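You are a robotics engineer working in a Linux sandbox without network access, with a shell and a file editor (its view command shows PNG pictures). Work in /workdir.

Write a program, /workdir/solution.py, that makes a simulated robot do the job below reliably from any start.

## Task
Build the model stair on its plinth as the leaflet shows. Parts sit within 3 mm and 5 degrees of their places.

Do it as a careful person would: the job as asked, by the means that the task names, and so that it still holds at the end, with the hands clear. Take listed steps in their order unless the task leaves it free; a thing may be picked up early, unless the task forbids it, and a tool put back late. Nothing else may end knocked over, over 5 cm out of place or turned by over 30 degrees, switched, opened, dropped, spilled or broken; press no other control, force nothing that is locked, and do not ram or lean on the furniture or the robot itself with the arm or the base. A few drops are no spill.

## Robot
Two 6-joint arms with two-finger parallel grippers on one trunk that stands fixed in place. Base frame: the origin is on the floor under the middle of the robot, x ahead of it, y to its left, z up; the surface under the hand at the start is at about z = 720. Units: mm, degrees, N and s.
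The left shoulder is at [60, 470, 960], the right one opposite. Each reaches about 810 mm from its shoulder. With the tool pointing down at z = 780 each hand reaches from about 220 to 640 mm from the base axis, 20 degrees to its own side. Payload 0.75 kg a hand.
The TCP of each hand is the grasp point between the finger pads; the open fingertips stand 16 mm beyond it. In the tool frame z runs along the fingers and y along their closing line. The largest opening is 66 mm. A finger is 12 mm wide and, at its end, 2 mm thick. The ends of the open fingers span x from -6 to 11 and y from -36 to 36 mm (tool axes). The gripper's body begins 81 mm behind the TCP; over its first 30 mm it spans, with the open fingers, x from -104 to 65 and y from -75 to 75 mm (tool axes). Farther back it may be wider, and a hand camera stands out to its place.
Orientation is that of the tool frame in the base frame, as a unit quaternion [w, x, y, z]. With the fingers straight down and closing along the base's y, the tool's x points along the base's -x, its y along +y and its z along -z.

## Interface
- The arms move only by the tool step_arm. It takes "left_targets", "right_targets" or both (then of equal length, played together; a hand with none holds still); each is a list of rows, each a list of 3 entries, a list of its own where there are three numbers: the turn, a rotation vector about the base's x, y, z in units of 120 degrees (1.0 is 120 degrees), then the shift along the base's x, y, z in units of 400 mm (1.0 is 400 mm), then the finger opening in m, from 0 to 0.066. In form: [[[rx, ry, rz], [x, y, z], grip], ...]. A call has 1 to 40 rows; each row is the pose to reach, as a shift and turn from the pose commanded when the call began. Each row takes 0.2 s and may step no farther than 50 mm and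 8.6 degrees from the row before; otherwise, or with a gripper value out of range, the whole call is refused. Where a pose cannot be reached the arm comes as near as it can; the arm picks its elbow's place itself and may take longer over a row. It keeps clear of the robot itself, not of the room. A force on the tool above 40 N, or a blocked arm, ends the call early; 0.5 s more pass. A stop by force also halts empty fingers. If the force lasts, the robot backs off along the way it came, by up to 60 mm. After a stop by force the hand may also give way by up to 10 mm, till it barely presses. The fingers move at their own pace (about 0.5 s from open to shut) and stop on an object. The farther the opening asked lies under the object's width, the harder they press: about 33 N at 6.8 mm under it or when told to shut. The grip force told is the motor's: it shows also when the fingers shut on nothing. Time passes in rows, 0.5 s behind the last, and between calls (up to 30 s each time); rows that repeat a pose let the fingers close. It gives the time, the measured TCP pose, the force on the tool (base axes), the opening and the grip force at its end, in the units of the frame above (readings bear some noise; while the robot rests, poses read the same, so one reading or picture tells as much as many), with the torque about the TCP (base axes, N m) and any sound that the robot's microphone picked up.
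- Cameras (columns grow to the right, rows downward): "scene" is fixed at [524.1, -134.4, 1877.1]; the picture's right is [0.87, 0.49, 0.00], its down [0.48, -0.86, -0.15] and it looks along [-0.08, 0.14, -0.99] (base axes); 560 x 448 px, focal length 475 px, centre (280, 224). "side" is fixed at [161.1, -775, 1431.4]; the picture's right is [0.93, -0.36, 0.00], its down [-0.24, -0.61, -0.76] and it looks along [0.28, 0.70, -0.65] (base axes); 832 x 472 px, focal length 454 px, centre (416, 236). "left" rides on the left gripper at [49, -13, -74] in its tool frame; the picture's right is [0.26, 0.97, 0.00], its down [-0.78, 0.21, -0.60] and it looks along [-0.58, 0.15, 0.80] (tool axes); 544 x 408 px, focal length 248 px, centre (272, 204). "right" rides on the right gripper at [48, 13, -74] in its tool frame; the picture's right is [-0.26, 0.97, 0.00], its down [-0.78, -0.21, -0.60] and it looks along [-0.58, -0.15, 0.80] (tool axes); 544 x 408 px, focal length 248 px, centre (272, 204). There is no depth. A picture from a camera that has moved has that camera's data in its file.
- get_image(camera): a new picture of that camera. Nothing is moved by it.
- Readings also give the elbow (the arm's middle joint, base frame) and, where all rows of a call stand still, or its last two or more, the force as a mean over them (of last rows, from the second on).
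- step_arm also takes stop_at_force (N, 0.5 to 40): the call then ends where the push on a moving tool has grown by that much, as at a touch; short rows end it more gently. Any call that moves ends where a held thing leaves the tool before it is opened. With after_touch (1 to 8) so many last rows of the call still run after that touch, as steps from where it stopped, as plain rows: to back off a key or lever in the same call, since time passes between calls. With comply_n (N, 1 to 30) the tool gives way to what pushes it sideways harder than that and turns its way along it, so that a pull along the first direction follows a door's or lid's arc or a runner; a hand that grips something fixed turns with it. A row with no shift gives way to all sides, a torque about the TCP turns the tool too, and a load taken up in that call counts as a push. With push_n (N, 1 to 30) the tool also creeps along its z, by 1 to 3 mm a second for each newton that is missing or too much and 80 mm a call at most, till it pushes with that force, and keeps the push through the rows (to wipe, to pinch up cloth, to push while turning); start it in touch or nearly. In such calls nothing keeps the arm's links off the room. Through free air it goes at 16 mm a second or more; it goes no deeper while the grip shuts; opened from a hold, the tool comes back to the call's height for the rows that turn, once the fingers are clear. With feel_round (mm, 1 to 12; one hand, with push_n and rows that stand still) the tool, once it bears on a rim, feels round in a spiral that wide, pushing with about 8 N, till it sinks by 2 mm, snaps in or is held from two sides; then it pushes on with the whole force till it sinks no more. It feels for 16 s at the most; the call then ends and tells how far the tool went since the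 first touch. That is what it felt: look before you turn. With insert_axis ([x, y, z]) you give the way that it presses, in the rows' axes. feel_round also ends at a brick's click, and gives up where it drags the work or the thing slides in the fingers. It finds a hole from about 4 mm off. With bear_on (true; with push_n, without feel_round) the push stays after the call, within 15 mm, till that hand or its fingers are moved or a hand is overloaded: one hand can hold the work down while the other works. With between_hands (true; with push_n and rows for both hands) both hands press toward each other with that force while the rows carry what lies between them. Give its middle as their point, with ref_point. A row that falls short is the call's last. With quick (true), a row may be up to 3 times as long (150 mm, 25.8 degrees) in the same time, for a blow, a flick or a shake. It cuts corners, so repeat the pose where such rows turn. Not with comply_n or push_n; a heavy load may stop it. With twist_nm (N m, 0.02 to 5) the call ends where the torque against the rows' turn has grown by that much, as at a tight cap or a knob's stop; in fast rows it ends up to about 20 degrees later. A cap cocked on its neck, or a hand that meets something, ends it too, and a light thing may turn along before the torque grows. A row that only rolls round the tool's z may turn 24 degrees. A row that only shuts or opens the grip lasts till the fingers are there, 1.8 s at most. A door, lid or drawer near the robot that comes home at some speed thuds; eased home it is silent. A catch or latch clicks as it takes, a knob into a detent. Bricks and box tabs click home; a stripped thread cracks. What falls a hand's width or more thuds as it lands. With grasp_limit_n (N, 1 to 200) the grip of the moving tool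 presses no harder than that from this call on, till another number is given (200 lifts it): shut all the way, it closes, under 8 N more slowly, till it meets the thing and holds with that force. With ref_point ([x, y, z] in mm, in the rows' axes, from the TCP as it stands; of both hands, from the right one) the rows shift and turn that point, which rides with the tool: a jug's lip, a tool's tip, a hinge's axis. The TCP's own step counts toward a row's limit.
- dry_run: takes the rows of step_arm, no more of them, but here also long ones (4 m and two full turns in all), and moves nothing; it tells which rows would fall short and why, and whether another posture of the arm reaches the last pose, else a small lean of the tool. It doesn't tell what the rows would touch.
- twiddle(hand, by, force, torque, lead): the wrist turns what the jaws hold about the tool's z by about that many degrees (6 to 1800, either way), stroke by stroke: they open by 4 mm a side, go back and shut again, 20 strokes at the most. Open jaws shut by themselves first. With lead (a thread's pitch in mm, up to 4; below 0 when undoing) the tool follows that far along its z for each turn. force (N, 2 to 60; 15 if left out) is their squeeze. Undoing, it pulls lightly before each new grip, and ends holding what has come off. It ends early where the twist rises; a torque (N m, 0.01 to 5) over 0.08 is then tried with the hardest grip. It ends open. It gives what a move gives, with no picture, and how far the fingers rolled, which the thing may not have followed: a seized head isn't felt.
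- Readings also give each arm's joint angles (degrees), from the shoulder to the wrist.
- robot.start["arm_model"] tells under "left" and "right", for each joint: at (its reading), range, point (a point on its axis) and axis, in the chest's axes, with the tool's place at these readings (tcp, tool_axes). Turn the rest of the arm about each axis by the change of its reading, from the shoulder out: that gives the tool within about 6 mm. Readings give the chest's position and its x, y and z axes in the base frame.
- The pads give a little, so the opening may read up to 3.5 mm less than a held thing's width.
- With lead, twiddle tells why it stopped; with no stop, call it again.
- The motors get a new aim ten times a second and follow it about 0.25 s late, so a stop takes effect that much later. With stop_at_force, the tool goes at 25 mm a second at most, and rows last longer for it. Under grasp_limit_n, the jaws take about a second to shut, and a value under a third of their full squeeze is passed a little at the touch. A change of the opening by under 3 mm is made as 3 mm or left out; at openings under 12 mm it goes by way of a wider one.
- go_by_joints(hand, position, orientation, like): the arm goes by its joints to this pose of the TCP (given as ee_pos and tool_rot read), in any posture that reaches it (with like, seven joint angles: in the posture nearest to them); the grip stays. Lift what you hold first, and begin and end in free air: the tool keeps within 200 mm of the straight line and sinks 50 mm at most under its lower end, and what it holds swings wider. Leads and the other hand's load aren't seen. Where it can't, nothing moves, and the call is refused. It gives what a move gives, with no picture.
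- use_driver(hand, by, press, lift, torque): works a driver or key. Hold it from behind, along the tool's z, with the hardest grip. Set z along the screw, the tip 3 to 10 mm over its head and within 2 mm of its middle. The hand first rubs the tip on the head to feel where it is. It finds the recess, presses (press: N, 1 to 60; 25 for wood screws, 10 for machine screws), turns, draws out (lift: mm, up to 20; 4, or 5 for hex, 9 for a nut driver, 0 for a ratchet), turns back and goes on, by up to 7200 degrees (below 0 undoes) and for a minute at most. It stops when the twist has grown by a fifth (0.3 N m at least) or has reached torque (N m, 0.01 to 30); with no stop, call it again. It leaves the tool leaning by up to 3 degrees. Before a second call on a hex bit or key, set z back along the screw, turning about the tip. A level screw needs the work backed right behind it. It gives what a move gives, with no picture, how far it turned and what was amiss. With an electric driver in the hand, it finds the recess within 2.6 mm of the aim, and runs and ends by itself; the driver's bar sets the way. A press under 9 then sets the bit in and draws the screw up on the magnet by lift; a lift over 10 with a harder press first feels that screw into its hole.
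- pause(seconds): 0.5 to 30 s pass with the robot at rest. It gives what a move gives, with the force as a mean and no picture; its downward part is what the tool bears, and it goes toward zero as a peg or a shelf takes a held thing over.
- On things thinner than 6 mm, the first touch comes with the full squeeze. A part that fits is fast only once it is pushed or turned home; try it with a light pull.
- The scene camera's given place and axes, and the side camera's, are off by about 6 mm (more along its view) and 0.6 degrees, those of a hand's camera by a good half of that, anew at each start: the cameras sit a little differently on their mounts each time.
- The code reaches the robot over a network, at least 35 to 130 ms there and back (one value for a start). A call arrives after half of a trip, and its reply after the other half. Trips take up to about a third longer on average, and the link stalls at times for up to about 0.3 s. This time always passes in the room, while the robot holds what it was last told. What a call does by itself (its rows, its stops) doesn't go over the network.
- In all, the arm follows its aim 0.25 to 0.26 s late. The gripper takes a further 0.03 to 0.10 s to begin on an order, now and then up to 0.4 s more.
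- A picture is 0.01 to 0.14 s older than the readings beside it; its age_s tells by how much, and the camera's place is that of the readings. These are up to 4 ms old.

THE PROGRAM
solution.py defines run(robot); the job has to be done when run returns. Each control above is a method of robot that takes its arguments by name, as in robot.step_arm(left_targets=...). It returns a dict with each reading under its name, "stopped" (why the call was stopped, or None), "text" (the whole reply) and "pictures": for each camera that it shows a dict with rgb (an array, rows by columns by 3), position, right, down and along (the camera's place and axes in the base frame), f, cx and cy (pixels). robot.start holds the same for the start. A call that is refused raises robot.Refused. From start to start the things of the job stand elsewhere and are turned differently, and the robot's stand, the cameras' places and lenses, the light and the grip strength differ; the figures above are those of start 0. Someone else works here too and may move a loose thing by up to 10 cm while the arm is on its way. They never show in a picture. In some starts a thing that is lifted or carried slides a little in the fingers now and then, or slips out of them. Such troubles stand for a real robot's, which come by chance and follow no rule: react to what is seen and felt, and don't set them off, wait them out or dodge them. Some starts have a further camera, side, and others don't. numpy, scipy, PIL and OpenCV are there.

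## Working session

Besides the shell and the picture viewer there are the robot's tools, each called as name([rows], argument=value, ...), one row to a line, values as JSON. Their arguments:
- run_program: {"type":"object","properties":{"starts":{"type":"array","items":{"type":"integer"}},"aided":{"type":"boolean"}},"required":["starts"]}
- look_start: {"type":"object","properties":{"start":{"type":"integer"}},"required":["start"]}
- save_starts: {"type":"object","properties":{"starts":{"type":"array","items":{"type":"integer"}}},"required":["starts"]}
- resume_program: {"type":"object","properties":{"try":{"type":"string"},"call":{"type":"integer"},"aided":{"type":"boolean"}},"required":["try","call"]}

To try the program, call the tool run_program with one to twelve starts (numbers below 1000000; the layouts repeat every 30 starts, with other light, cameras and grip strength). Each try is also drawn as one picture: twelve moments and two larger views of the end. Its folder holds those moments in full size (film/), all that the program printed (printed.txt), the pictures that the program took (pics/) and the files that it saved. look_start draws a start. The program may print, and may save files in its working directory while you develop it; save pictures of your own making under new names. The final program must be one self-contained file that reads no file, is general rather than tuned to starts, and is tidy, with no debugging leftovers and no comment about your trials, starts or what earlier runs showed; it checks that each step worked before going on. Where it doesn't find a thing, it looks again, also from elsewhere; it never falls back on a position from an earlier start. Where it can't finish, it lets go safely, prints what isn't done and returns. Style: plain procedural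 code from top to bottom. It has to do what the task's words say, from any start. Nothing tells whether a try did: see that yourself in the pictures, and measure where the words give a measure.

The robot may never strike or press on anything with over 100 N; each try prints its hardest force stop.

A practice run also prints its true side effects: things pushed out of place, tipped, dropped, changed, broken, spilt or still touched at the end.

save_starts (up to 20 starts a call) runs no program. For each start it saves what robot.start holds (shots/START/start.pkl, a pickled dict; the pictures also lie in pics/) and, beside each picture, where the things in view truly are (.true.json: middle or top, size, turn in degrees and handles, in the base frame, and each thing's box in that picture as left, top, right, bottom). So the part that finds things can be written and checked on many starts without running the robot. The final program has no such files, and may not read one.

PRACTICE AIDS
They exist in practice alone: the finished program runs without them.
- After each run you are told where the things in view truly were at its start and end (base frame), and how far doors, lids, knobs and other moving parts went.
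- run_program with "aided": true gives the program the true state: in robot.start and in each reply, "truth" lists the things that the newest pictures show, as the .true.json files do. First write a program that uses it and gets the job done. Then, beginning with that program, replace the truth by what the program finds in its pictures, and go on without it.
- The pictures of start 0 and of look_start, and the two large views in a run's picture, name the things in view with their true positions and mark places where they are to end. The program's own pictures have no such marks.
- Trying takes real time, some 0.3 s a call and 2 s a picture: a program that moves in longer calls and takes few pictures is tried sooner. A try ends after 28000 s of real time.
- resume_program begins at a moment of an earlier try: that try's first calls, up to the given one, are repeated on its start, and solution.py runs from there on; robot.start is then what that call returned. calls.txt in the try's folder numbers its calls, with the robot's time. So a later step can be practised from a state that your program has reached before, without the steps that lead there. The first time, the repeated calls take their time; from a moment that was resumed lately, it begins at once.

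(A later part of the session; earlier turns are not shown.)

```bash
cd /workdir; cat src/f_look.py
```

```text
# ---------------------------------------------------------------- looking
# One Kalman filter holds the errors of both arms and, in its last six places, that of the part in question.

PART = slice(48, 54)
FIT_FLOOR = variances(0.12, 0.12, 0.12, 0.06, 0.06, 0.06)
ASTRAY = block_diag(*[np.zeros((18, 18)), variances(1.5, 1.5, 1.5, 0.5, 0.5, 0.5)] * 2, np.zeros((6, 6)))
SLID = block_diag(np.zeros((48, 48)), variances(4, 0.8, 4, 0.6, 6, 0.6))
SHIFTED = block_diag(np.zeros((48, 48)), variances(4, 4, 2, 2, 2, 4))
BEARING = {name: block_diag(np.kron(np.diag(side), variances(*[0] * 18, 0.3, 0.3, 0.3, 0.1, 0.1, 0.1)),
                            variances(0.4, 0.1, 0.4, 0.3, 0.7, 0.3)) for name, side in zip(SHOULDERS, np.eye(2))}
FAIR, GOOD = 0.42, 0.7
LENS = dict(f=248, centre=np.array([271.5, 203.5]), extent=np.array([544, 408]))


def doubt_part(world, *deviations):
    """Takes up a part whose pose is this uncertain: in the tool's axes if it is held, else in the bench's."""
    world['doubt'][PART] = world['doubt'][:, PART] = 0
    world['doubt'][PART, PART] = variances(*deviations)


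def hand_view(world, arm):
    """A new picture from a hand. The pose told with it differs a little from the arm's reading; that skew is noted."""
    picture = world['robot'].get_image(camera=arm['name'])['pictures'][arm['name']]
    T = inverse(frame(SHOULDERS[arm['name']])) @ camera_of(picture) @ inverse(arm['read_mount'])
    arm.update(q=joints_of(T), skew=(arm['skew'] + gap(inverse(arm['read']) @ T, np.eye(4))) / 2)
    return dict(view_of(picture, tool(arm) @ arm['mount']), arm=arm)


def edges_in(world, view, part=None, M=np.eye(4)):
    """The edges that a view should show of the part, or else of the plinth, the racks and the stair so far, once moved by M."""
    others = [p for p in world['parts'] if p['T'] is not None and p is not part]
    standing = world['fixed'] + [(p['kind']['form'], p['T']) for p in others if p['done']]
    loose = [(p['kind']['form'], pose_of(world, p)) for p in others if not p['done']]
    screens = [body for arm in world['arms'].values() for body in arm_bodies(arm)[:2 if arm is view.get('arm') else 5]]
    if part is None:
        return sight(view, [(form, M @ T) for form, T in standing], [], screens + [(form, M @ T) for form, T in loose])
    return sight(view, [(part['kind']['form'], M @ pose_of(world, part))], standing + loose, screens, 3.0)


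def about_of(part):
    return PINCH if part['holder'] else carry(part['T'], part['kind']['middle'])


def shown_by(world, view, part, errors):
    """The frame of the part, or else of the bench, as the view's camera would see it with those errors."""
    arm, T = view['arm'], np.eye(4) if part is None else motion(errors[..., PART], about_of(part)) @ part['T']
    if part is not None and part['holder']:
        holder = world['arms'][part['holder']]
        T = tool_at(holder, holder['q'], errors[..., holder['span']]) @ T
    return view['T'] @ inverse(tool_at(arm, arm['q'], errors[..., arm['span']]) @ arm['mount']) @ T


def spread_in(world, view, part, pivot):
    """How the errors move the part or the bench about pivot in a view, and the covariance of that motion."""
    errors = world['errors']
    slopes = gap(shown_by(world, view, part, errors + 0.01 * np.eye(54)), shown_by(world, view, part, errors), pivot).T / 0.01
    return slopes, slopes @ world['doubt'] @ slopes.T + FIT_FLOOR


def correct(world, edges, part, pose):
    """Corrects all beliefs by edges that were drawn for the part, or else the bench, at a pose that nearly fits their view."""
    view, errors, pivot = edges['view'], world['errors'], edges['points'].mean(0)
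    slopes, spread = spread_in(world, view, part, pivot)
    mean = gap(shown_by(world, view, part, errors), pose, pivot)
    x, left, match = settle([edges], pivot, spread, widths=(1.3, 0.8), mean=mean)
    shot(view, edges, motion(x, pivot), part and part['name'], match, x - mean, left, spread)  #D
    if match < FAIR:
        return
    gain, fitted, e = world['doubt'] @ slopes.T @ np.linalg.inv(spread), motion(x, pivot) @ pose, errors
    for _ in range(3):
        e = errors + gain @ (gap(fitted, shown_by(world, view, part, e), pivot) + slopes @ (e - errors))
    errors[:] = e
    world['doubt'] -= gain @ (spread - left) @ gain.T
    world['doubt'] = (world['doubt'] + world['doubt'].T) / 2
    if part is not None:
        part['T'] = motion(errors[PART], about_of(part)) @ part['T']
        errors[PART] = 0


def locate(world, views, part=None, enough=GOOD):
    """Fits the part, or else the standing things, to the hands' views and corrects all beliefs.

    Where they don't match well enough it searches more widely. Gives how well they match, or None if they should not show."""
    for view in views:
        view['T'] = tool(view['arm']) @ view['arm']['mount']
    sets = [edges for edges in (edges_in(world, view, part) for view in views) if edges['weight'].sum() > 8]
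    if not sets:
        return None
    pivot, doubt, best = np.vstack([edges['points'] for edges in sets]).mean(0), world['doubt'], None
    for wider, enough in ((0, enough), (1, FAIR + 0.1), (7, 0))[:2 if part is None else 3]:
        world['doubt'] = doubt + wider * (ASTRAY if part is None else SLID if part['holder'] else SHIFTED)
        spread = np.mean([spread_in(world, edges['view'], part, pivot)[1] for edges in sets], 0)
        M = motion(seek(sets, pivot, spread)[0], pivot)
        moved = [edges_in(world, edges['view'], part, M) for edges in sets]
        moved = [edges for edges in moved if edges['weight'].sum() > 8]
        match = settle(moved, pivot, spread, widths=(1.3, 0.8))[2] if moved else 0
        if best is None or match > max(best[0] + 0.07, FAIR):
            best = match, M, moved, world['doubt']
        if wider: log('   wider', part and part['name'], best[0], match, gap(M, np.eye(4), pivot))  #D
        if best[0] > enough:
            break
    match, M, moved, world['doubt'] = best
    pose = M if part is None else M @ pose_of(world, part)
    for edges in moved:
        correct(world, edges, part, pose)
    return match


def look(world, arms, part=None, enough=GOOD):
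    """Takes a picture with each of the arms and finds in them the standing things, then the part; gives the last match."""
    views = [hand_view(world, arm) for arm in arms]
    matches = [locate(world, [view], None, enough) for view in views]
    return matches[0] if part is None else locate(world, views, part, enough)


def amiss(world, view, part):
    """Whether a view should show the part well where it is believed to be, but does not."""
    edges, spread = edges_in(world, view, part), variances(0.5, 0.5, 0.5, 0.3, 0.3, 0.3)
    return edges['weight'].sum() > 25 and settle([edges], edges['points'].mean(0), spread, widths=(1.3, 0.8))[2] < 0.3


def telling(world, arm, part, pivot):
    """The information that the arm's picture would give on the part's shift and turn about pivot, relative to the stair."""
    view = dict(LENS, T=tool(arm) @ arm['mount'], arm=arm)
    spread = FIT_FLOOR
    for edges, known in ((edges_in(world, view, part), variances(50, 50, 50, 50, 50, 50)),
                         (edges_in(world, view), variances(0.6, 0.6, 0.6, 0.2, 0.2, 0.2))):
        slopes = slopes_of(view, edges['points'], edges['across'], pivot)[edges['sure']]
        spread = spread + np.linalg.inv(np.linalg.inv(known) + slopes.T @ slopes / 6)
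    return np.linalg.inv(spread)


def watch_post(world, part, pose, last):
    """Joint angles from which the free hand best sees the held part at pose, on its way to last; the best first."""
    arm, kind = world['arms'][part['holder']], part['kind']
    watcher, grasp = other_arm(world, arm), inverse(part['T'])
    there = dict(arm, q=joints_for(arm, pose @ grasp))
    swept = [body for back in (0, BACK_OFF[-1]) for body in arm_bodies(dict(arm, q=joints_for(arm, last @ grasp @ frame(-back * EZ))))]
    feet = carry(pose, kind['feet'])
    points = np.vstack([carry(pose, kind['skin'][::len(kind['skin']) // 24])] + [feet] * 4)
    span, pivot = size(np.ptp(points, axis=0)), feet.mean(0)
    posts = viewpoints(world, watcher, points, (100 + span / 4, 300 + span / 4), part, (), swept)[:14]
    known = np.linalg.inv(variances(3, 3, 3, 3, 3, 3))
    known += telling(dict(world, arms={arm['name']: there, watcher['name']: watcher}), there, part, pivot) / 4
    levers = np.vstack([np.c_[np.eye(3), np.radians(np.cross(foot - pivot, np.eye(3)))] for foot in feet])
    blurs = []
    for q in posts:
        eye = dict(watcher, q=q, width=WIDEST)
        total = known + telling(dict(world, arms={arm['name']: there, watcher['name']: eye}), eye, part, pivot)
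        blurs.append(np.sqrt(np.trace(levers @ np.linalg.inv(total) @ levers.T) / len(feet)))
    log('  posts', np.array(blurs))  #D
    return [posts[k] for k in np.argsort(blurs + 0.01 * np.arange(len(posts)))]


def fit_mount(start, arm):
    """Finds how a camera sits on its hand from the outline of the fingers in its picture."""
    view = view_of(start['pictures'][arm['name']], arm['mount'])
    edges = sight(view, [(BLADES[side], frame(side * arm['width'] / 2 * EY)) for side in (1, -1)], [])
    edges, pivot = some(edges, edges['sure'] & (edges['points'][:, 2] > -31)), arm['mount'][:3, 3]
    x, _, match = seek([edges], pivot, variances(4, 4, 4, 0.3, 0.3, 0.3), grid((12, 1.5), (9, 1.5), (12, 1.5), 0, 0, 0))
    log('mount', arm['name'], x, match)  #D
    if match > 0.4:
        arm['mount'] = inverse(motion(x, pivot)) @ arm['mount']


def scene_view(world):
    picture = world['robot'].get_image(camera='scene')['pictures']['scene']
    return view_of(picture, world.get('scene', camera_of(picture)))


def fit_bench(world):
    """Finds the plinth and the racks in the scene camera's picture, and sets the bench frame by them."""
    view = scene_view(world)
    camera, base = view['T'], frame((-520, 0, -720))
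    for spread, trials in ((variances(60, 60, 6, 0.4, 0.4, 2), grid((200, 8), (240, 8), 0, 0, 0, (4, 4))),
                           (variances(4, 4, 6, 0.4, 0.4, 1), None)):
        edges = sight(dict(view, T=base @ camera), world['fixed'], [(p['kind']['form'], p['T']) for p in world['parts'] if p['racked']])
        x, _, match = seek([edges], np.zeros(3), spread, trials)
        shot(edges['view'], edges, motion(x), 'bench', match, x, _, spread)  #D
        base = inverse(motion(x)) @ base
    world['scene'] = base @ camera
    origin = inverse(base)[:3, 3]
    world['base'] = spin(EZ, turn_of(base)[2]) @ frame((-origin[0], -origin[1], -origin[2]))
    for name, arm in world['arms'].items():
        arm['base'] = world['base'] @ frame(SHOULDERS[name])
    world['furniture'] = [(BENCH_TOP, np.eye(4)), (STAND, world['base'])]
    return match > 0.2


def fit_leaflet(world, view):
    """Finds the leaflet, which stands behind the plinth, by its outline."""
    guess = frame((150, 220, 0))
    edges = sight(view, [(LEAFLET, guess)], [])
    edges = some(edges, carry(inverse(guess), edges['points']) @ (260, 0, -150) < 100)
    x, _, match = seek([edges], guess[:3, 3], variances(50, 90, 2, 0.3, 0.3, 10), grid((100, 8), (220, 8), 0, 0, 0, (28, 4)))
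    shot(view, edges, motion(x, guess[:3, 3]), 'leaflet', match, x, _, _)  #D
    world['furniture'].append((LEAFLET, motion(x, guess[:3, 3]) @ guess))


# ---------------------------------------------------------------- recognising a loose part

def traced(world, view, part, near=None):
    """The view with maps of the part's colour, of that colour where nothing known would give it, and of the known depth.

    Its blob is points behind that unexplained colour; near is (point, distance) and confines the rays to them."""
    width, height = view['extent']
    pixels = np.stack(np.meshgrid(np.arange(0.5, width, 2), np.arange(0.5, height, 2)), -1)
    rays, eye = rays_of(view, pixels.reshape(-1, 2)), view['T'][:3, 3]
    arms = [body for arm in world['arms'].values() for body in arm_bodies(arm)[:2 if arm is view.get('arm') else 5]]
    reach, stuff, _ = cast(things(world, part) + arms, eye, rays)
    ground = eye + rays * reach[:, None]
    stuff[(inland(ground) < 2) | (ground[:, 0] > 340)] = BLACK
    stuff, reach = (cv2.resize(a.reshape(pixels.shape[:2]).astype(np.float32), (width, height), interpolation=cv2.INTER_NEAREST)
                    for a in (stuff, reach))
    rgb = cv2.GaussianBlur(view['rgb'].astype(np.float32), (0, 0), 0.7)
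    if (stuff == BENCH).mean() > 0.05:
        rgb *= np.array([127, 126, 123]) / np.median(rgb[stuff == BENCH], axis=0)
    bright, yellow = rgb.mean(2), (rgb[..., 1] - rgb[..., 2]) / (rgb.mean(2) + 10)
    if part['kind']['stuff'] == OAK:
        like = np.clip((yellow - 0.2) / 0.12, 0, 1)
    else:
        like = np.clip((bright - 140) / 35, 0, 1) * (np.abs(yellow) < 0.1)
    new = like * (1 - cv2.dilate(np.isin(stuff, (part['kind']['stuff'], BLACK, PAPER)).astype(np.uint8), np.ones((5, 5))))
    weights = new[::2, ::2].ravel() ** 2 * (1 if near is None else size(np.cross(unit(rays), near[0] - eye)) < near[1])
    blob = CHANCE.choice(ground, 6000, p=weights / weights.sum()) if weights.sum() > 2 else None
    return dict(view, colour=0.3 * like + 0.7 * new, new=new, reach=reach, blob=blob)


def coloured(view, points):
    """For each set of points how far the view has the part's colour there; hidden points count for little."""
    pixels, depth = project(view, points)
    return np.where(depth > sampled(view['reach'], pixels) + 3, 0.2, sampled(view['colour'], pixels)).mean(1)


def draped(world, part, T):
    """The pose in which the part would come to rest on what lies under it, if let down from above T."""
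    kind = part['kind']
    middle, reach = carry(T, kind['middle']), size(kind['extent']) / 2 + 4
    plan_view = np.stack(np.meshgrid(*[np.arange(-reach, reach, 2)] * 2, indexing='ij'), -1)
    rays = np.c_[plan_view.reshape(-1, 2), np.full(plan_view.size // 2, -1e5)]
    heights = 1e5 * (1 - cast(things(world, part), middle * (1, 1, 0) + 1e5 * EZ, rays)[0]).reshape(plan_view.shape[:2])
    tilts = grid(0, 0, 0, (45, 3), (45, 3), 0)
    poses = motion(tilts, middle) @ T
    points = carry(poses, kind['skin'])
    cells = np.clip(np.round((points - middle + reach)[..., :2] / 2).astype(int), 0, len(heights) - 1)
    lifts, best = (np.maximum(heights, 0)[cells[..., 0], cells[..., 1]] - points[..., 2]).max(1), len(tilts) // 2
    for _ in range(15):
        best = np.where(size(tilts - tilts[best]) < 7, lifts + 0.04 * size(tilts), np.inf).argmin()
    return frame(lifts[best] * EZ) @ poses[best]


def resting_guesses(world, view, part, count):
    """Poses in which the part, lying in one of its usual ways, would explain the blob of a view."""
    kind, eye, found = part['kind'], view['T'][:3, 3], []
    square = np.clip(1.5 * carry(spin(EZ, np.arange(0, 360, 15)), EX), -1, 1)
    for rest in part['rests']:
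        points, corners = carry(rest, kind['inner']), carry(rest, kind['form']['corners'])
        around = (corners.max(0) + corners.min(0) + square * (np.ptp(corners, axis=0) + 12)) / 2
        poses = frame(view['blob']) @ spin(EZ, CHANCE.uniform(0, 360, 6000)) @ frame(-CHANCE.choice(points, 6000) * (1, 1, 0))
        for step in (4, 2, 0):
            places = carry(poses, points)
            scores = coloured(view, places) - sampled(view['new'], project(view, carry(poses, around))[0]).mean(1) / 2
            best = distinct_best(scores, places[:, :12], 0.13 * size(kind['extent']), 20 if step else count)
            scores, poses = scores[best], poses[best]
            if step:
                jitter = motion(CHANCE.normal(size=(60, 6)) * step * (1, 1, 0, 0, 0, 1))
                poses = np.vstack([poses, (poses[:, None] @ jitter).reshape(-1, 4, 4)])
        poses = poses[scores > 0.18]
        for T in np.vstack([poses, poses[:count // 3 + 1] @ spin(EZ, 180)]) @ rest:
            seen_at = carry(T, kind['middle'])
            along = (carry(draped(world, part, T), kind['middle'])[2] - eye[2]) / (seen_at[2] - eye[2])
            found.append(draped(world, part, frame((seen_at - eye) * (along - 1)) @ T))
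    return found


def covered(view, form, poses):
    """For each pose the share of the view's blob that the box round a shape would hide."""
    eye = view['T'][:3, 3]
    origins, rays = carry(inverse(poses), eye)[:, None], (view['blob'][:50] - eye) @ poses[:, :3, :3] + 1e-9
    a, b = (form['low'] - 1 - origins) / rays, (form['high'] + 1 - origins) / rays
    return (np.minimum(a, b).max(2) < np.maximum(a, b).min(2)).mean(1)


def leaning_guesses(views, kind):
    """Poses, however the part be turned, in which it would explain the blobs of several views."""
    seeds, arms = np.vstack([view['blob'] for view in views]), size(np.cross(kind['inner'] - kind['middle'], np.eye(3)[:, None]))
    toward = unit(np.vstack([view['T'][:3, 3] - view['blob'] for view in views]))
    seeds = seeds + toward * CHANCE.uniform(0, 1, (len(seeds), 1)) ** 2 * size(kind['extent'])
    poses = frame(seeds, any_turns(len(seeds))) @ frame(-CHANCE.choice(kind['inner'], len(seeds)))
    for step in (0.07, 0.05, 0.035, 0.025, 0.015, 0.01, 0):
        places = carry(poses, kind['inner'])
        scores = sum(coloured(view, places) + covered(view, kind['form'], poses) - (places[..., 2] < 0).mean(1) for view in views)
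        poses = poses[distinct_best(scores, places[:, :12], 0.1 * size(kind['extent']), 30 if step else 6)]
        if step:
            jitter = CHANCE.normal(size=(70, 6)) * step * size(kind['extent']) * np.r_[1, 1, 1, np.degrees(1 / arms.mean(1))]
            poses = np.vstack([poses, (poses[:, None] @ motion(jitter / 2, kind['middle'])).reshape(-1, 4, 4)])
    return list(poses) + list(poses[0] @ motion(180 * np.eye(6)[3:], kind['middle']))


def fit_ends(world, views, part, T):
    """Slides the handrail along its length until its two ends, which differ, fit views best; gives the pose and their match."""
    pivot = T[:3, 3]
    for trials in (np.outer(np.arange(-30, 30), np.r_[T[:3, 1], 0, 0, 0]), np.zeros((1, 6))):
        part['T'], ends = T, []
        for edges in [edges_in(world, view, part) for view in views]:
            along = carry(inverse(T), edges['points'])[:, 1] - part['kind']['middle'][1]
            ends += [some(edges, edges['sure'] & (side * along > 105)) for side in (1, -1)]
        ends = [end for end in ends if len(end['points']) > 5]
        if not ends:
            return T, 0
        start = trials[sum(scan(end, pivot, trials, 1.2) for end in ends).argmax()]
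        x, _, match = settle(ends, pivot, variances(1, 1, 0.7, 0.3, 0.3, 0.3), start, mean=start)
        T = motion(x, pivot) @ T
    return T, match * min(0.5 + len(ends) / 4, 1)


def judged(world, views, part, T):
    """Fits the part to views from the pose T; gives a score and the fitted pose."""
    kind, ends, total, share = part['kind'], 0.75, 0, 0
    tilt = min(0.5 + 0.3 * np.degrees(np.arccos(min(1, (part['rests'][:, 2, :3] @ T[2, :3]).max()))), 8)
    for spread in (variances(5, 5, 1 + tilt / 2, tilt, tilt, max(12 if size(kind['extent']) < 70 else 3, tilt)),
                   variances(1.5, 1.5, 1, tilt, tilt, max(2, tilt))):
        part['T'], pivot = T, carry(T, kind['middle'])
        sets = [edges for edges in (edges_in(world, view, part) for view in views) if len(edges['points']) > 5]
        if not sets:
            return 0, T
        x = seek(sets, pivot, spread)[0]
        T = motion(x, pivot) @ T
    for edges in sets:
        y, _, match = settle([edges], pivot, variances(0.7, 0.7, 0.7, 0.2, 0.2, 0.2), x, (1.3, 0.8), x)
        if edges['rim'].any() and 'arm' in edges['view']:
            match *= 0.6 + 0.6 * settle([some(edges, edges['rim'])], pivot, FIT_FLOOR, y, (0.8,), y)[2]
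        total, share = total + match * len(edges['points']) ** 0.5, share + len(edges['points']) ** 0.5
    if part['name'] == 'handrail':
        T, ends = fit_ends(world, views, part, T)
    colour = np.mean([coloured(view, carry(T[None], kind['inner'])) for view in views])
    adrift = abs(room(carry(T[None], kind['skin']), 0, things(world, part))[0]) > 5
    return total / share * (0.25 + ends) * colour ** (1 / len(views)) / (1 + adrift), T


def candidates(world, views, part, guesses=(), count=5):
    """Poses in which the part may lie in one or two traced views, the best first, each with its score."""
    kept, marked, guesses = part['T'], [view for view in views if view['blob'] is not None], list(guesses)
    if marked and marked[-1] is views[-1]:
        guesses += resting_guesses(world, views[-1], part, count if len(part['rests']) < 3 else 2)
    results = [judged(world, views, part, T) for T in guesses]
    if len(marked) > 1 and max([0] + [score for score, _ in results]) < GOOD:
        results += [judged(world, views, part, T) for T in leaning_guesses(marked, part['kind'])]
    part['T'] = kept
    return sorted(results, key=lambda entry: -entry[0])
```

```bash
cd /workdir; cat src/c_kit.py src/b_arm.py
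```

```text
# ---------------------------------------------------------------- the kit
# The bench frame has its origin on the bench top under the middle of the flight; the stair rises toward -y.

GOING, RISE = 44, 30
PITCH = np.degrees(np.arctan2(RISE, GOING))
STEPS = range(4)


def plinth_shape():
    grooves = [(x - 7.15, x + 7.15, -88.1, 88.3, 12, 99) for x in (-42, 42)] + [(-42, 42, 78.7, 85.3, 14, 99)]
    base = blocks([(-72, 72, -157, 138, 0, 21.8)], WALNUT, grooves + [(34.85, 49.15, 101.85, 116.15, 5, 99)])
    walls = blocks([(-49.3, 49.3, -144.2, -88.1, 21.8, 134.2)], WHITE, [(-34.6, 34.6, -91.1, 0, 0, 999)])
    top = blocks([(-57, 57, -148, -88.5, 134.2, 141.8)], OAK,
                 [(-35, 35, -91.1, 0, 0, 999), (34.85, 49.15, -112.15, -97.85, 0, 999)])
    return shape(base + walls + top)


def string_shape(side):
    fronts, tops = [88 - GOING * k for k in STEPS], [32 + RISE * k for k in STEPS]
    slot = (2.1, 9) if side < 0 else (-9, -2.1)
    board = blocks([(-7.1, 7.1, y - GOING, y, 0, z) for y, z in zip(fronts, tops)], WHITE,
                   [(*slot, y - 9.15, y - 3.05, z - RISE, 999) for y, z in zip(fronts, tops)])
    dowels = [(0, y - 33.2, [(z, 2.4), (z + 4.8, 2.4), (z + 7.2, 1.4)], OAK) for y, z in zip(fronts, tops)]
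    return shape(board, dowels, [bore(0, y - 19.7, z, 3.1) for y, z in zip(fronts, tops) if side > 0])


def tread_shape():
    board = blocks([(-57, 57, -24, 26.1, -4, 4), (-34.3, 34.3, -26.5, -24, -4, 4)], OAK)
    return shape(board, holes=[bore(x, y, z, r) for x, y, r in ((-42, -13.3, 2.7), (42, -13.3, 2.7), (42, 0.2, 3.9)) for z in (4, -4)])


def post_shape(height):
    return shape(blocks([(-9.9, 9.9, -9.9, 9.9, 0, height), (-6.9, 6.9, -6.9, 6.9, -16, 0)], OAK,
                        [(-4.4, 4.4, -20, 20, height - 33.5, 999)]))


def spindle_shape():
    profile = [(-20, 1.9), (-17, 2.9), (0, 2.9), (0, 5.9), (20.5, 5.9), (22, 5.3), (24.5, 5.7), (29.5, 4.8), (38, 6),
               (71, 4.2), (74.5, 5.4), (79, 4.5), (88, 4.3), (88, 3), (101, 3), (104, 1.8)]
    return shape([], [(0, 0, profile, WHITE)], step=2)


def rail_shape():
    """The handrail as it lies on the bench, its lower end toward +y."""
    level, slope = spin(EX, PITCH), np.tan(np.radians(PITCH))
    section = [(side * x, z) for side in (1, -1) for x, z in ((7.9, 0), (7.9, 12.5), (4, 17))]
    bar = hull([(x, end * 116.9 - z * slope, z) for x, z in section for end in (1, -1)], OAK)
    lower = hull(carry(frame((0, 116.9, 0)) @ level, corners_of(-4, 4, -1, 9, 1.7, 13.2)), OAK)
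    upper = hull(carry(frame((0, -116.9, 0)) @ level, corners_of(-4, 4, -8.5, 1, 6.7, 19.3)), OAK)
    groove = [(3.3 * side, y, 0, 0, side, 0) for side in (1, -1) for y in np.arange(-96, 97, 4)]
    return shape([bar, lower, upper], holes=groove, step=2)


def cap_shape():
    base = hull(corners_of(-14.4, 14.4, -14.4, 14.4, 0, 10.4) + corners_of(-10.5, 10.5, -10.5, 10.5, 14, 14), OAK)
    ball = [(24.1 + 9.5 * np.sin(a), 9.5 * np.cos(a)) for a in np.radians(np.linspace(-62, 85, 11))]
    return shape([base], [(0, 0, [(14, 4.5)] + ball, OAK)], step=1.5)


PLINTH = plinth_shape()
RACKS = [shape(blocks([box], BOARD)) for box in (
    (-18, 78, -413, -205, 0, 15.6), (-52, 52, 190, 342, 0, 11.8), (-197, -129, 95, 439, 0, 7.8),
    (-128, -92, -374, -214, 0, 23.7), (-183, -67, -451, -407, 0, 21.7))]
BENCH_TOP = shape(blocks([(-275, 410, -600, 600, -200, 0)], BENCH), step=200)
LEAFLET = shape([hull([(x, y, z) for y in (-210, 210) for x, z in ((0, 0), (150, 260), (200, 0))], PAPER)], step=8)
PAD = 3.4
PINCH = np.array([PAD, 0, 12])


def kind_of(form, stuff, pinches, turns, rests, ways, feet, step=10, snug=False, slim=False, dropped=False):
    """A kind of part with all the grasps on it.

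    A pinch is (point, closing axis, width, how far the fingertips pass the point, cost); turns are those about z that
    leave the part the same, rests the turns in which it can lie. A way is (cost, poses) and leads into the part's place;
    its second pose is just short of touching. Feet are the points that have to meet the stair. A slim part is best
    held with its tip toward the hand's camera; a dropped one is lined up and let go without touching the stair."""
    grasps, facts, ring = [], [], spin(EY, np.arange(0, 360, step))[:, None] @ spin(EZ, np.array([0, 180]))
    throat = np.linspace((PAD, 0, -10), (PAD, 0, -80), 15)
    for point, closing, width, beyond, cost in pinches:
        across = frame(point, np.array([np.roll(closing, -1), closing, np.roll(closing, 1)]).T)
        T = across @ ring.reshape(-1, 4, 4) @ frame((-PAD, 0, beyond - 16))
        buried = (depth_in(form, carry(T, throat).reshape(-1, 3)) > 0).reshape(len(T), -1).sum(1)
        T, buried = T[buried < 8], buried[buried < 8]
        free = room(carry(T, np.vstack([finger_points(width + 4)] + list(PALM_SKINS.values()))), 0, [(form, np.eye(4))], 2)
        grasps += list(T[free > 0.5])
        facts += [(width, cost + 0.4 * count) for count in buried[free > 0.5]]
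    turns, middle = spin(EZ, np.arange(turns) * 360 / turns), (form['low'] + form['high']) / 2
    rests = frame(R=turn(np.array(rests))) @ frame(-middle)
    rests = frame(np.outer(carry(rests, form['corners'])[..., 2].min(1), -EZ)) @ rests
    widths, costs = np.tile(np.transpose(facts), len(turns))
    extent = form['high'] - form['low']
    inner = form['low'] + np.outer(np.arange(900), (0.8192, 0.671, 0.5497)) % 1 * extent
    return dict(form=form, stuff=stuff, skin=skin_of(form, 7), grasps=(turns[:, None] @ grasps).reshape(-1, 4, 4),
                widths=widths, costs=costs, families=len(grasps), turns=turns, feet=np.array(feet, float),
                rests=rests, ways=ways, middle=middle, extent=extent, inner=inner[depth_in(form, inner) > 0.5][:60],
                snug=snug, slim=slim, dropped=dropped)


def way_down(first, above, last=(0, 0)):
    """Three poses, each at (y, z) from a part's place."""
    return [frame((0, y, z)) for y, z in (first, above, last)]


def ways_dropping(way, *drops):
    """A way, and dearer ones in which the part is let go that high over its place."""
    return [(0, way)] + [(drop / 2, way[:-1] + [frame(drop * EZ)]) for drop in drops]


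def string_kind(side):
    spots = [(70, 20), (50, 20), (25, 50), (5, 50), (-15, 80), (-34, 80), (-56, 110), (-74, 110), (-20, 60), (-58, 90),
             (-74, 60), (-74, 14), (-25, 14), (25, 14)]
    pinches = [((0, y, z), EX, 14.2, 4, abs(y + 21) / 35) for y, z in spots] + [((0, -66, z), EY, 44, 3, 2) for z in (114, 117)]
    pinches += [((0, -66, 104), EY, 44, 3, 3), ((0, 71, 16), EZ, 32, 3, 5)]
    tipped = [frame((0, 88, 0)) @ pose @ spin(EX, -5.5) @ frame((0, -88, 0)) for pose in way_down((8, 40), (0, 14))]
    return kind_of(string_shape(side), WHITE, pinches, 1, [(0, 0, 0), (0, 90, 0), (0, -90, 0), (90, 0, 0)],
                   [(0, way_down((12, 40), (1, 14))), (4, tipped)], [(0, 88, 0), (0, -88, 0)], snug=True)


def riser_kind():
    pinches = [((x, 0, z), EY, 5.6, 4, abs(x) / 30 + (z > 9) / 2) for x in (-28, -14, 0, 14, 28) for z in (8, 11, -8)]
    pinches += [((x, 0, 0), EZ, 30, 1.2, 1) for x in (-30, 0, 30)]
    return kind_of(shape(blocks([(-39.5, 39.5, -2.8, 2.8, -15, 15)], WHITE), step=2), WHITE, pinches, 2,
                   [(0, 0, 0), (90, 0, 0)], ways_dropping(way_down((4, 50), (0, 34)), 4, 9), [(-39.5, 0, -15), (39.5, 0, -15)])


def tread_kind():
    pinches = [((side * x, 1, z), EY, 50.1, 3.5, 1 + z / 2) for x, z in ((55, 0), (56.2, 0), (57.4, 0), (55.5, 2), (57, 2))
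               for side in (1, -1)]
    pinches += [((x, -0.2, 0), EY, 52.6, beyond, (beyond < 4) / 2) for x in (-22, 0, 22) for beyond in (2.5, 6)]
    pinches += [((x, y, 0), EZ, 8, 4, 1.5) for x, y in ((-48, 8), (48, 8), (0, 18), (0, -18))]
    return kind_of(tread_shape(), OAK, pinches, 1, [(0, 0, 0), (0, 180, 0)], [(0, way_down((12, 36), (5, 14), (-0.2, 10.5)))],
                   [(-42, -13.3, -4), (42, -13.3, -4)], dropped=True)


def post_kind(height):
    pinches = [((0, 0, z), axis, 19.8, 5, abs(z - 60) / 60) for z in (14, 40, 65, height - 46) for axis in (EX, EY)]
    pinches += [((0, 0, height - 16), EX, 19.8, 5, 1)]
    return kind_of(post_shape(height), OAK, pinches, 2, [(0, 0, 0), (90, 0, 0), (0, 90, 0)],
                   [(0, way_down((0, 42), (0, 20)))], [(0, 0, -16), (0, 0, 0)])


def spindle_kind():
    pinches = [((0, 0, z), EY, width, 4, abs(z - 35) / 80) for z, width in ((9, 12), (36, 12), (58, 10), (78, 9.5))]
    return kind_of(spindle_shape(), WHITE, pinches, 18, [(90, 0, 0)], [(0, way_down((0, 45), (0, 24)))],
                   [(0, 0, -20), (0, 0, 0)], 15, slim=True)


def rail_kind():
    pinches = [((0, y, z), axis, width, 4, abs(y) / 50) for y in np.arange(-8, 9) * 13.4 - 2
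               for z, axis, width in ((7, EX, 15.8), (8.5, EZ, 17))]
    pinches += [((0, y, 2.5), EX, 15.8, 2, 4) for y in (-30, 0, 30)]
    pinches += [((0, -118, 8.5), EX, 15.8, 3, 3.5)] + [((0, y, 8.5), EX, 8, 1, 5) for y in (117, -128.5)]
    ways = [(0, [spin(EX, PITCH) @ pose @ spin(EX, -PITCH) for pose in way_down((0, 70), (0, 46))])]
    return kind_of(rail_shape(), OAK, pinches, 1, [(0, roll, 0) for roll in (0, 90, -90, 131, -131, 180)], ways,
                   [(0, 120, 0), (0, -120, 0)])


def cap_kind():
    pinches = [((x, 0, 5.2), EY, 28.8, 3, abs(x) / 20) for x in (-8, 0, 8)]
    pinches += [((0, 0, 24.1), EY, 19, 4, 2)]
    return kind_of(cap_shape(), OAK, pinches, 4, [(0, 0, 0), (105, 0, 0)], [(0, way_down((0, 34), (0, 10)))],
                   [(10, 10, 0), (-10, -10, 0)])


def parts_list():
    """The parts in the leaflet's order: each with its place, and with its place in a rack unless it lies loose."""
    riser, tread, spindle, cap = riser_kind(), tread_kind(), spindle_kind(), cap_kind()
    rows = [('plain string', string_kind(-1), (-42, 0, 12), (0, -309, 6)),
            ('bored string', string_kind(1), (42, 0, 12), (60, -309, 6))]
    rows += [(f'riser {k + 1}', riser, (0, 81.9 - GOING * k, 29 + RISE * k), (0, 209 + 38 * k, 19)) for k in STEPS]
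    rows += [(f'tread {k + 1}', tread, (0, 68.1 - GOING * k, 48 + RISE * k), None) for k in STEPS]
    rows += [('short post', post_kind(139.5), (42, 109, 22), (-158, -429, 22)),
             ('tall post', post_kind(157), (42.1, -105.4, 142), (-92, -429, 22))]
    rows += [(f'spindle {k + 1}', spindle, (42, 68.3 - GOING * k, 52 + RISE * k), (-110, -234 - 40 * k, 24)) for k in STEPS]
    rows += [('handrail', rail_kind(), (42, 2, 193.2), None), ('lower cap', cap, (42, 109, 155), None),
             ('upper cap', cap, (42, -105, 292.5), None)]
    return [dict(name=name, kind=kind, place=frame(place) @ spin(EX, -PITCH * (name == 'handrail')), holder=None,
                 T=None if rack is None else frame(rack), racked=rack is not None, done=False, rests=kind['rests'][:1],
                 last=np.array(rack or (-160, 0, 0)))
            for name, kind, place, rack in rows]
# ---------------------------------------------------------------- the arms
# Joint angles are waist, shoulder, elbow and three of the wrist, each counted about +z or +y of its link.

SHOULDERS = dict(left=(60, 470, 960), right=(60, -470, 960))
LOWEST, HIGHEST = np.array([-150, -70, 24, -166, 10, -166]), np.array([150, 66, 170, 166, 112, 166])
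PLAY, SOFTNESS = np.array([0.12, 0.2, 0.14, 0.09, 0.11, 0.08]), np.array([0, 1, 0.8, 4.4, 1.7, 0])
LEVERS = np.array([11, 11, 9, 3.5, 4.5, 2.5])
ARM_DOUBT = variances(1.2, 1, 1, 3, 3, 3, 14, 14, 10, 0.5, 0.5, 0.7, 1, 1, 1, 0.4, 0.4, 0.4, 0.5, 0.5, 0.5, 0.12, 0.12, 0.12)
WIDEST = 66


def links_of(q):
    """The frames of upper arm, forearm and tool, seen from the shoulder."""
    waist, shoulder, elbow, roll, pitch, twist = np.moveaxis(q, -1, 0)
    upper = spin(EZ, waist) @ spin(EY, shoulder)
    fore = upper @ frame((60, 0, 300)) @ spin(EY, elbow)
    return upper, fore, fore @ frame(300 * EZ) @ spin(EZ, roll) @ spin(EY, pitch) @ spin(EZ, twist) @ frame(199.7 * EZ)


def joints_of(T):
    """The joint angles for tool frames seen from the shoulder; what is out of reach gives a straight elbow."""
    x, y, z = np.moveaxis(carry(T, -199.7 * EZ), -1, 0)
    upper, crook = np.hypot(60, 300), np.arctan2(60, 300)
    bend = np.arccos(np.clip((x * x + y * y + z * z - upper ** 2 - 300 ** 2) / (600 * upper), -1, 1))
    lean = np.arctan2(np.hypot(x, y), z) - np.arctan2(300 * np.sin(bend), upper + 300 * np.cos(bend))
    waist = np.arctan2(y, x)
    R = (spin(EY, -np.degrees(lean + bend)) @ spin(EZ, -np.degrees(waist)) @ T)[..., :3, :3]
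    return np.degrees(np.stack([waist, lean - crook, bend + crook, np.arctan2(R[..., 1, 2], R[..., 0, 2]),
                                np.arccos(np.clip(R[..., 2, 2], -1, 1)), np.arctan2(R[..., 2, 1], -R[..., 2, 0])], -1))


def leeway(q):
    return np.minimum(q - LOWEST, HIGHEST - q).min(-1)


def tool_at(arm, q, errors=None):
    """Where the tool truly is at joint readings q.

    The errors are six joint offsets and the shifts and turns of the shoulder, of the tool, and of the tool just here."""
    e = arm['errors'] if errors is None else errors
    return arm['base'] @ motion(e[..., 6:12]) @ links_of(q + e[..., :6])[2] @ motion(e[..., 12:18] + e[..., 18:])


def joints_for(arm, T):
    e = arm['errors']
    return joints_of(inverse(arm['base'] @ motion(e[6:12])) @ T @ inverse(motion(e[12:18] + e[18:]))) - e[:6]


def tool(arm):
    return tool_at(arm, arm['q'])


def finger_shape(side, whole):
    tip, heel = corners_of(-1.6, 8.5, 0, 1.9, 16, 16), corners_of(-19.5, 18.1, 5.1, 24.1, -33.3, -33.3)
    knuckle = corners_of(-26, 30.5, 6, 27, -52, -42) + corners_of(-21, 22, 8.5, 28, -57, -57)
    pieces = [tip + heel, heel + knuckle, corners_of(-20.6, 20.3, 8.5, 27.5, -81, -57)]
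    return shape([hull(np.multiply(p, (1, side, 1)), BLACK) for p in pieces[:3 if whole else 1]], step=3 if whole else 1.5)


def palm_shape(side):
    return shape(blocks([(-23, 26, -75, 75, -112, -81), (-36, 36, -60, 60, -114, -107), (-40, 25, -28, 28, -215, -112),
                         (45, 66, 13 * side - 12, 13 * side + 12, -92, -70), (-112, -62, -23, 23, -137, -93),
                         (-70, -36, -15, 15, -150, -115)], BLACK), step=8)


FINGERS = {side: finger_shape(side, True) for side in (1, -1)}
BLADES = {side: finger_shape(side, False) for side in (1, -1)}
PALMS = dict(left=palm_shape(-1), right=palm_shape(1))
UPPER_ARM = shape(blocks([(-30, 30, -36, 36, -30, 330), (30, 90, -36, 36, 265, 335)], BLACK), step=20)
FOREARM = shape(blocks([(-32, 32, -36, 36, -30, 325)], BLACK), step=20)
FINGER_SKIN = skin_of(FINGERS[1], 6)
PALM_SKINS = {name: skin_of(form, 14) for name, form in PALMS.items()}
UPPER_SKIN, FORE_SKIN = skin_of(UPPER_ARM, 35), skin_of(FOREARM, 30)


def finger_points(opening):
    """Points on both fingers in the tool frame, for one opening or for each of several."""
    one = FINGER_SKIN + np.multiply.outer(opening, EY / 2)[..., None, :]
    return np.concatenate([one, one * (1, -1, 1)], -2)


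def hand_bodies(name, T, opening):
    return [(FINGERS[side], T @ frame(side * opening / 2 * EY)) for side in (1, -1)] + [(PALMS[name], T)]


def limbs_at(arm, q):
    upper, fore, _ = links_of(q + arm['errors'][:6])
    base = arm['base'] @ motion(arm['errors'][6:12])
    return base @ upper, base @ fore


def arm_bodies(arm):
    upper, fore = limbs_at(arm, arm['q'])
    return hand_bodies(arm['name'], tool(arm), arm['width']) + [(UPPER_ARM, upper), (FOREARM, fore)]


def read_tool(reading, name):
    w, x, y, z = reading[name + '_tool_rot']
    return frame(np.subtract(reading[name + '_ee_pos'], SHOULDERS[name]), Rotation.from_quat([x, y, z, w]).as_matrix())


def camera_of(picture):
    axes = np.array([picture['right'], picture['down'], picture['along']]).T
    return frame(picture['position'], Rotation.from_matrix(axes).as_matrix())


def new_arm(start, name, errors, span):
    """All that is known of an arm; its errors are that span of the world's."""
    T = read_tool(start, name)
    mount = inverse(frame(SHOULDERS[name]) @ T) @ camera_of(start['pictures'][name])
    q = joints_of(T)
    return dict(name=name, base=frame(SHOULDERS[name]), q=q, aim=q, width=start[name + '_width'], opening=WIDEST,
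                held=None, read=T, skew=np.zeros(6), read_mount=mount, mount=mount, errors=errors[span], span=span,
                sag=np.zeros(6), play=np.zeros(6), heading=np.zeros(6))


def take_readings(world, reply):
    """Notes where the arms are and what they have lost; the error that a tool has just where it stands fades as it moves on."""
    for name, arm in world['arms'].items():
        arm['read'] = read_tool(reply, name)
        q, local = joints_of(arm['read'] @ motion(arm['skew'])), slice(arm['span'].stop - 6, arm['span'].stop)
        kept = np.exp(-size((q - arm['q']) * LEVERS) / 150)
        world['errors'][local] *= kept
        world['doubt'][local] *= kept
        world['doubt'][:, local] *= kept
        world['doubt'][local, local] += (1 - kept ** 2) * ARM_DOUBT[18:, 18:]
        arm.update(q=q, width=reply[name + '_width'])
        part = arm['held']
        if part and arm['opening'] == 0 and arm['width'] < 0.4 * part['width']:
            log('LOST', part['name'], arm['width'], (tool(arm) @ part['T'])[:3, 3])  #D
            part.update(T=None, last=(tool(arm) @ part['T'])[:3, 3], holder=None, rests=part['kind']['rests'])
            arm['held'] = None
    return reply


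def set_aim(world, arm, reading):
    """Commands the pose at which the arm stands, so that its aim is known from here on."""
    name = arm['name']
    arm['aim'] = joints_of(read_tool(reading, name))
    take_readings(world, world['robot'].go_by_joints(hand=name, position=reading[name + '_ee_pos'],
                                                     orientation=reading[name + '_tool_rot'],
                                                     like=reading[name + '_joint angles']))
    log('aim set', name, arm['aim'], arm['q'] - arm['aim'])  #D


def aim_for(arm, q, heading):
    """The aim that brings the joints to rest at q: it leads each by its sag and, the way it heads, by its friction."""
    upper, fore, T = links_of(q)
    elbow, wrist, hand = fore[:3, 3], carry(fore, 300 * EZ), carry(T, -100 * EZ)
    moments = [0 * EZ, 7 * elbow + 10 * wrist + 11 * hand, 10 * wrist + 11 * hand - 21 * elbow] + [11 * (hand - wrist)] * 3
    axes = [EZ, upper[:3, 1], fore[:3, 1], fore[:3, 2], (fore @ spin(EZ, q[3]))[:3, 1], T[:3, 2]]
    sag = SOFTNESS * (np.cross(moments, EZ) * axes).sum(1) / 1e4
    return q + sag + arm['sag'] + heading * (PLAY + 0.55 * np.abs(sag) + arm['play'])


def steps_between(a, b, pace):
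    """Joint angles that lead from a to b in rows of a length that goes with pace."""
    way = links_of(np.linspace(a, b, 25))[2]
    shift, twist = size(np.diff(way[:, :3, 3], axis=0)), size(turn_of(way[1:] @ inverse(way[:-1])))
    count = int(24 * max(shift.max() / 46, twist.max() / 8, np.abs(b - a).max() / 24 / 12) / pace) + 1
    return list(np.linspace(a, b, count + 1)[1:])


def send(world, arm, aims):
    """Leads an arm's aim through joint angles; tells whether it got there with all that it held."""
    rows, held = [row for a, b in zip([arm['aim']] + aims, aims) for row in steps_between(a, b, 1)], arm['held']
    while rows:
        batch, rows = np.array(rows[:40]), rows[40:]
        steps = gap(links_of(batch)[2], links_of(arm['aim'])[2])
        targets = [[list(step[3:] / 120), list(step[:3] / 400), arm['opening'] / 1000] for step in steps]
        DEV['batch'] = batch  #D
        reply = take_readings(world, world['robot'].step_arm(**{arm['name'] + '_targets': targets}))
        arm['aim'] = batch[-1]
        if reply['stopped']:
            log('STOPPED', arm['name'], reply['stopped'], reply[arm['name'] + '_ft_force'], arm['width'])  #D
            set_aim(world, arm, reply)
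        if reply['stopped'] or arm['held'] is not held:
            return False
    return True


def drive(world, arm, path, pace):
    """Takes the joints through path, and at its end lets go of the lead that their friction needs."""
    aims, heading = [], np.zeros(6)
    for a, b in zip([arm['q']] + list(path), path):
        turned = np.where(np.abs(b - a) * LEVERS > 0.25, np.sign(b - a), heading)
        aims += [aim_for(arm, q, turned) for q in [a] * (turned != heading).any().item() + steps_between(a, b, pace)]
        heading = turned
    arm['heading'] = heading
    return send(world, arm, aims + [aims[-1]] * 2 + [aim_for(arm, path[-1], 0)])


def learn(arm, goal):
    """Corrects the arm's leads by how far its last move missed the joint angles goal."""
    miss = 0.28 * np.clip(goal - arm['q'], -0.6, 0.6) * np.abs(arm['heading'])
    arm['sag'] = 0.97 * arm['sag'] + 0.75 * miss
    arm['play'] = 0.97 * arm['play'] + 0.25 * miss * arm['heading']


def follow(world, arm, poses, pace):
    """Moves the tool in straight lines through poses."""
    path = []
    for begin, end in zip([tool(arm), *poses], poses):
        step = gap(end, begin)
        count = int(max(size(step[:3]) / 20, size(step[3:]) / 4)) + 1
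        path += list(joints_for(arm, motion(np.outer(np.arange(1, count + 1) / count, step), begin[:3, 3]) @ begin))
    smooth = np.abs(np.diff([arm['q']] + path, axis=0)).max() < 40
    return smooth and leeway(np.array(path)).min() > -6 and drive(world, arm, path, pace)


def glide(world, arm, T, pace=0.3):
    """Moves the tool through free air to T, and learns from how it arrives."""
    arrived = follow(world, arm, [T], pace)
    learn(arm, joints_for(arm, T) if arrived else arm['q'])
    return arrived


def set_fingers(world, arm, opening):
    if opening != arm['opening']:
        arm['opening'] = opening
        send(world, arm, [arm['aim']] * 3)
```

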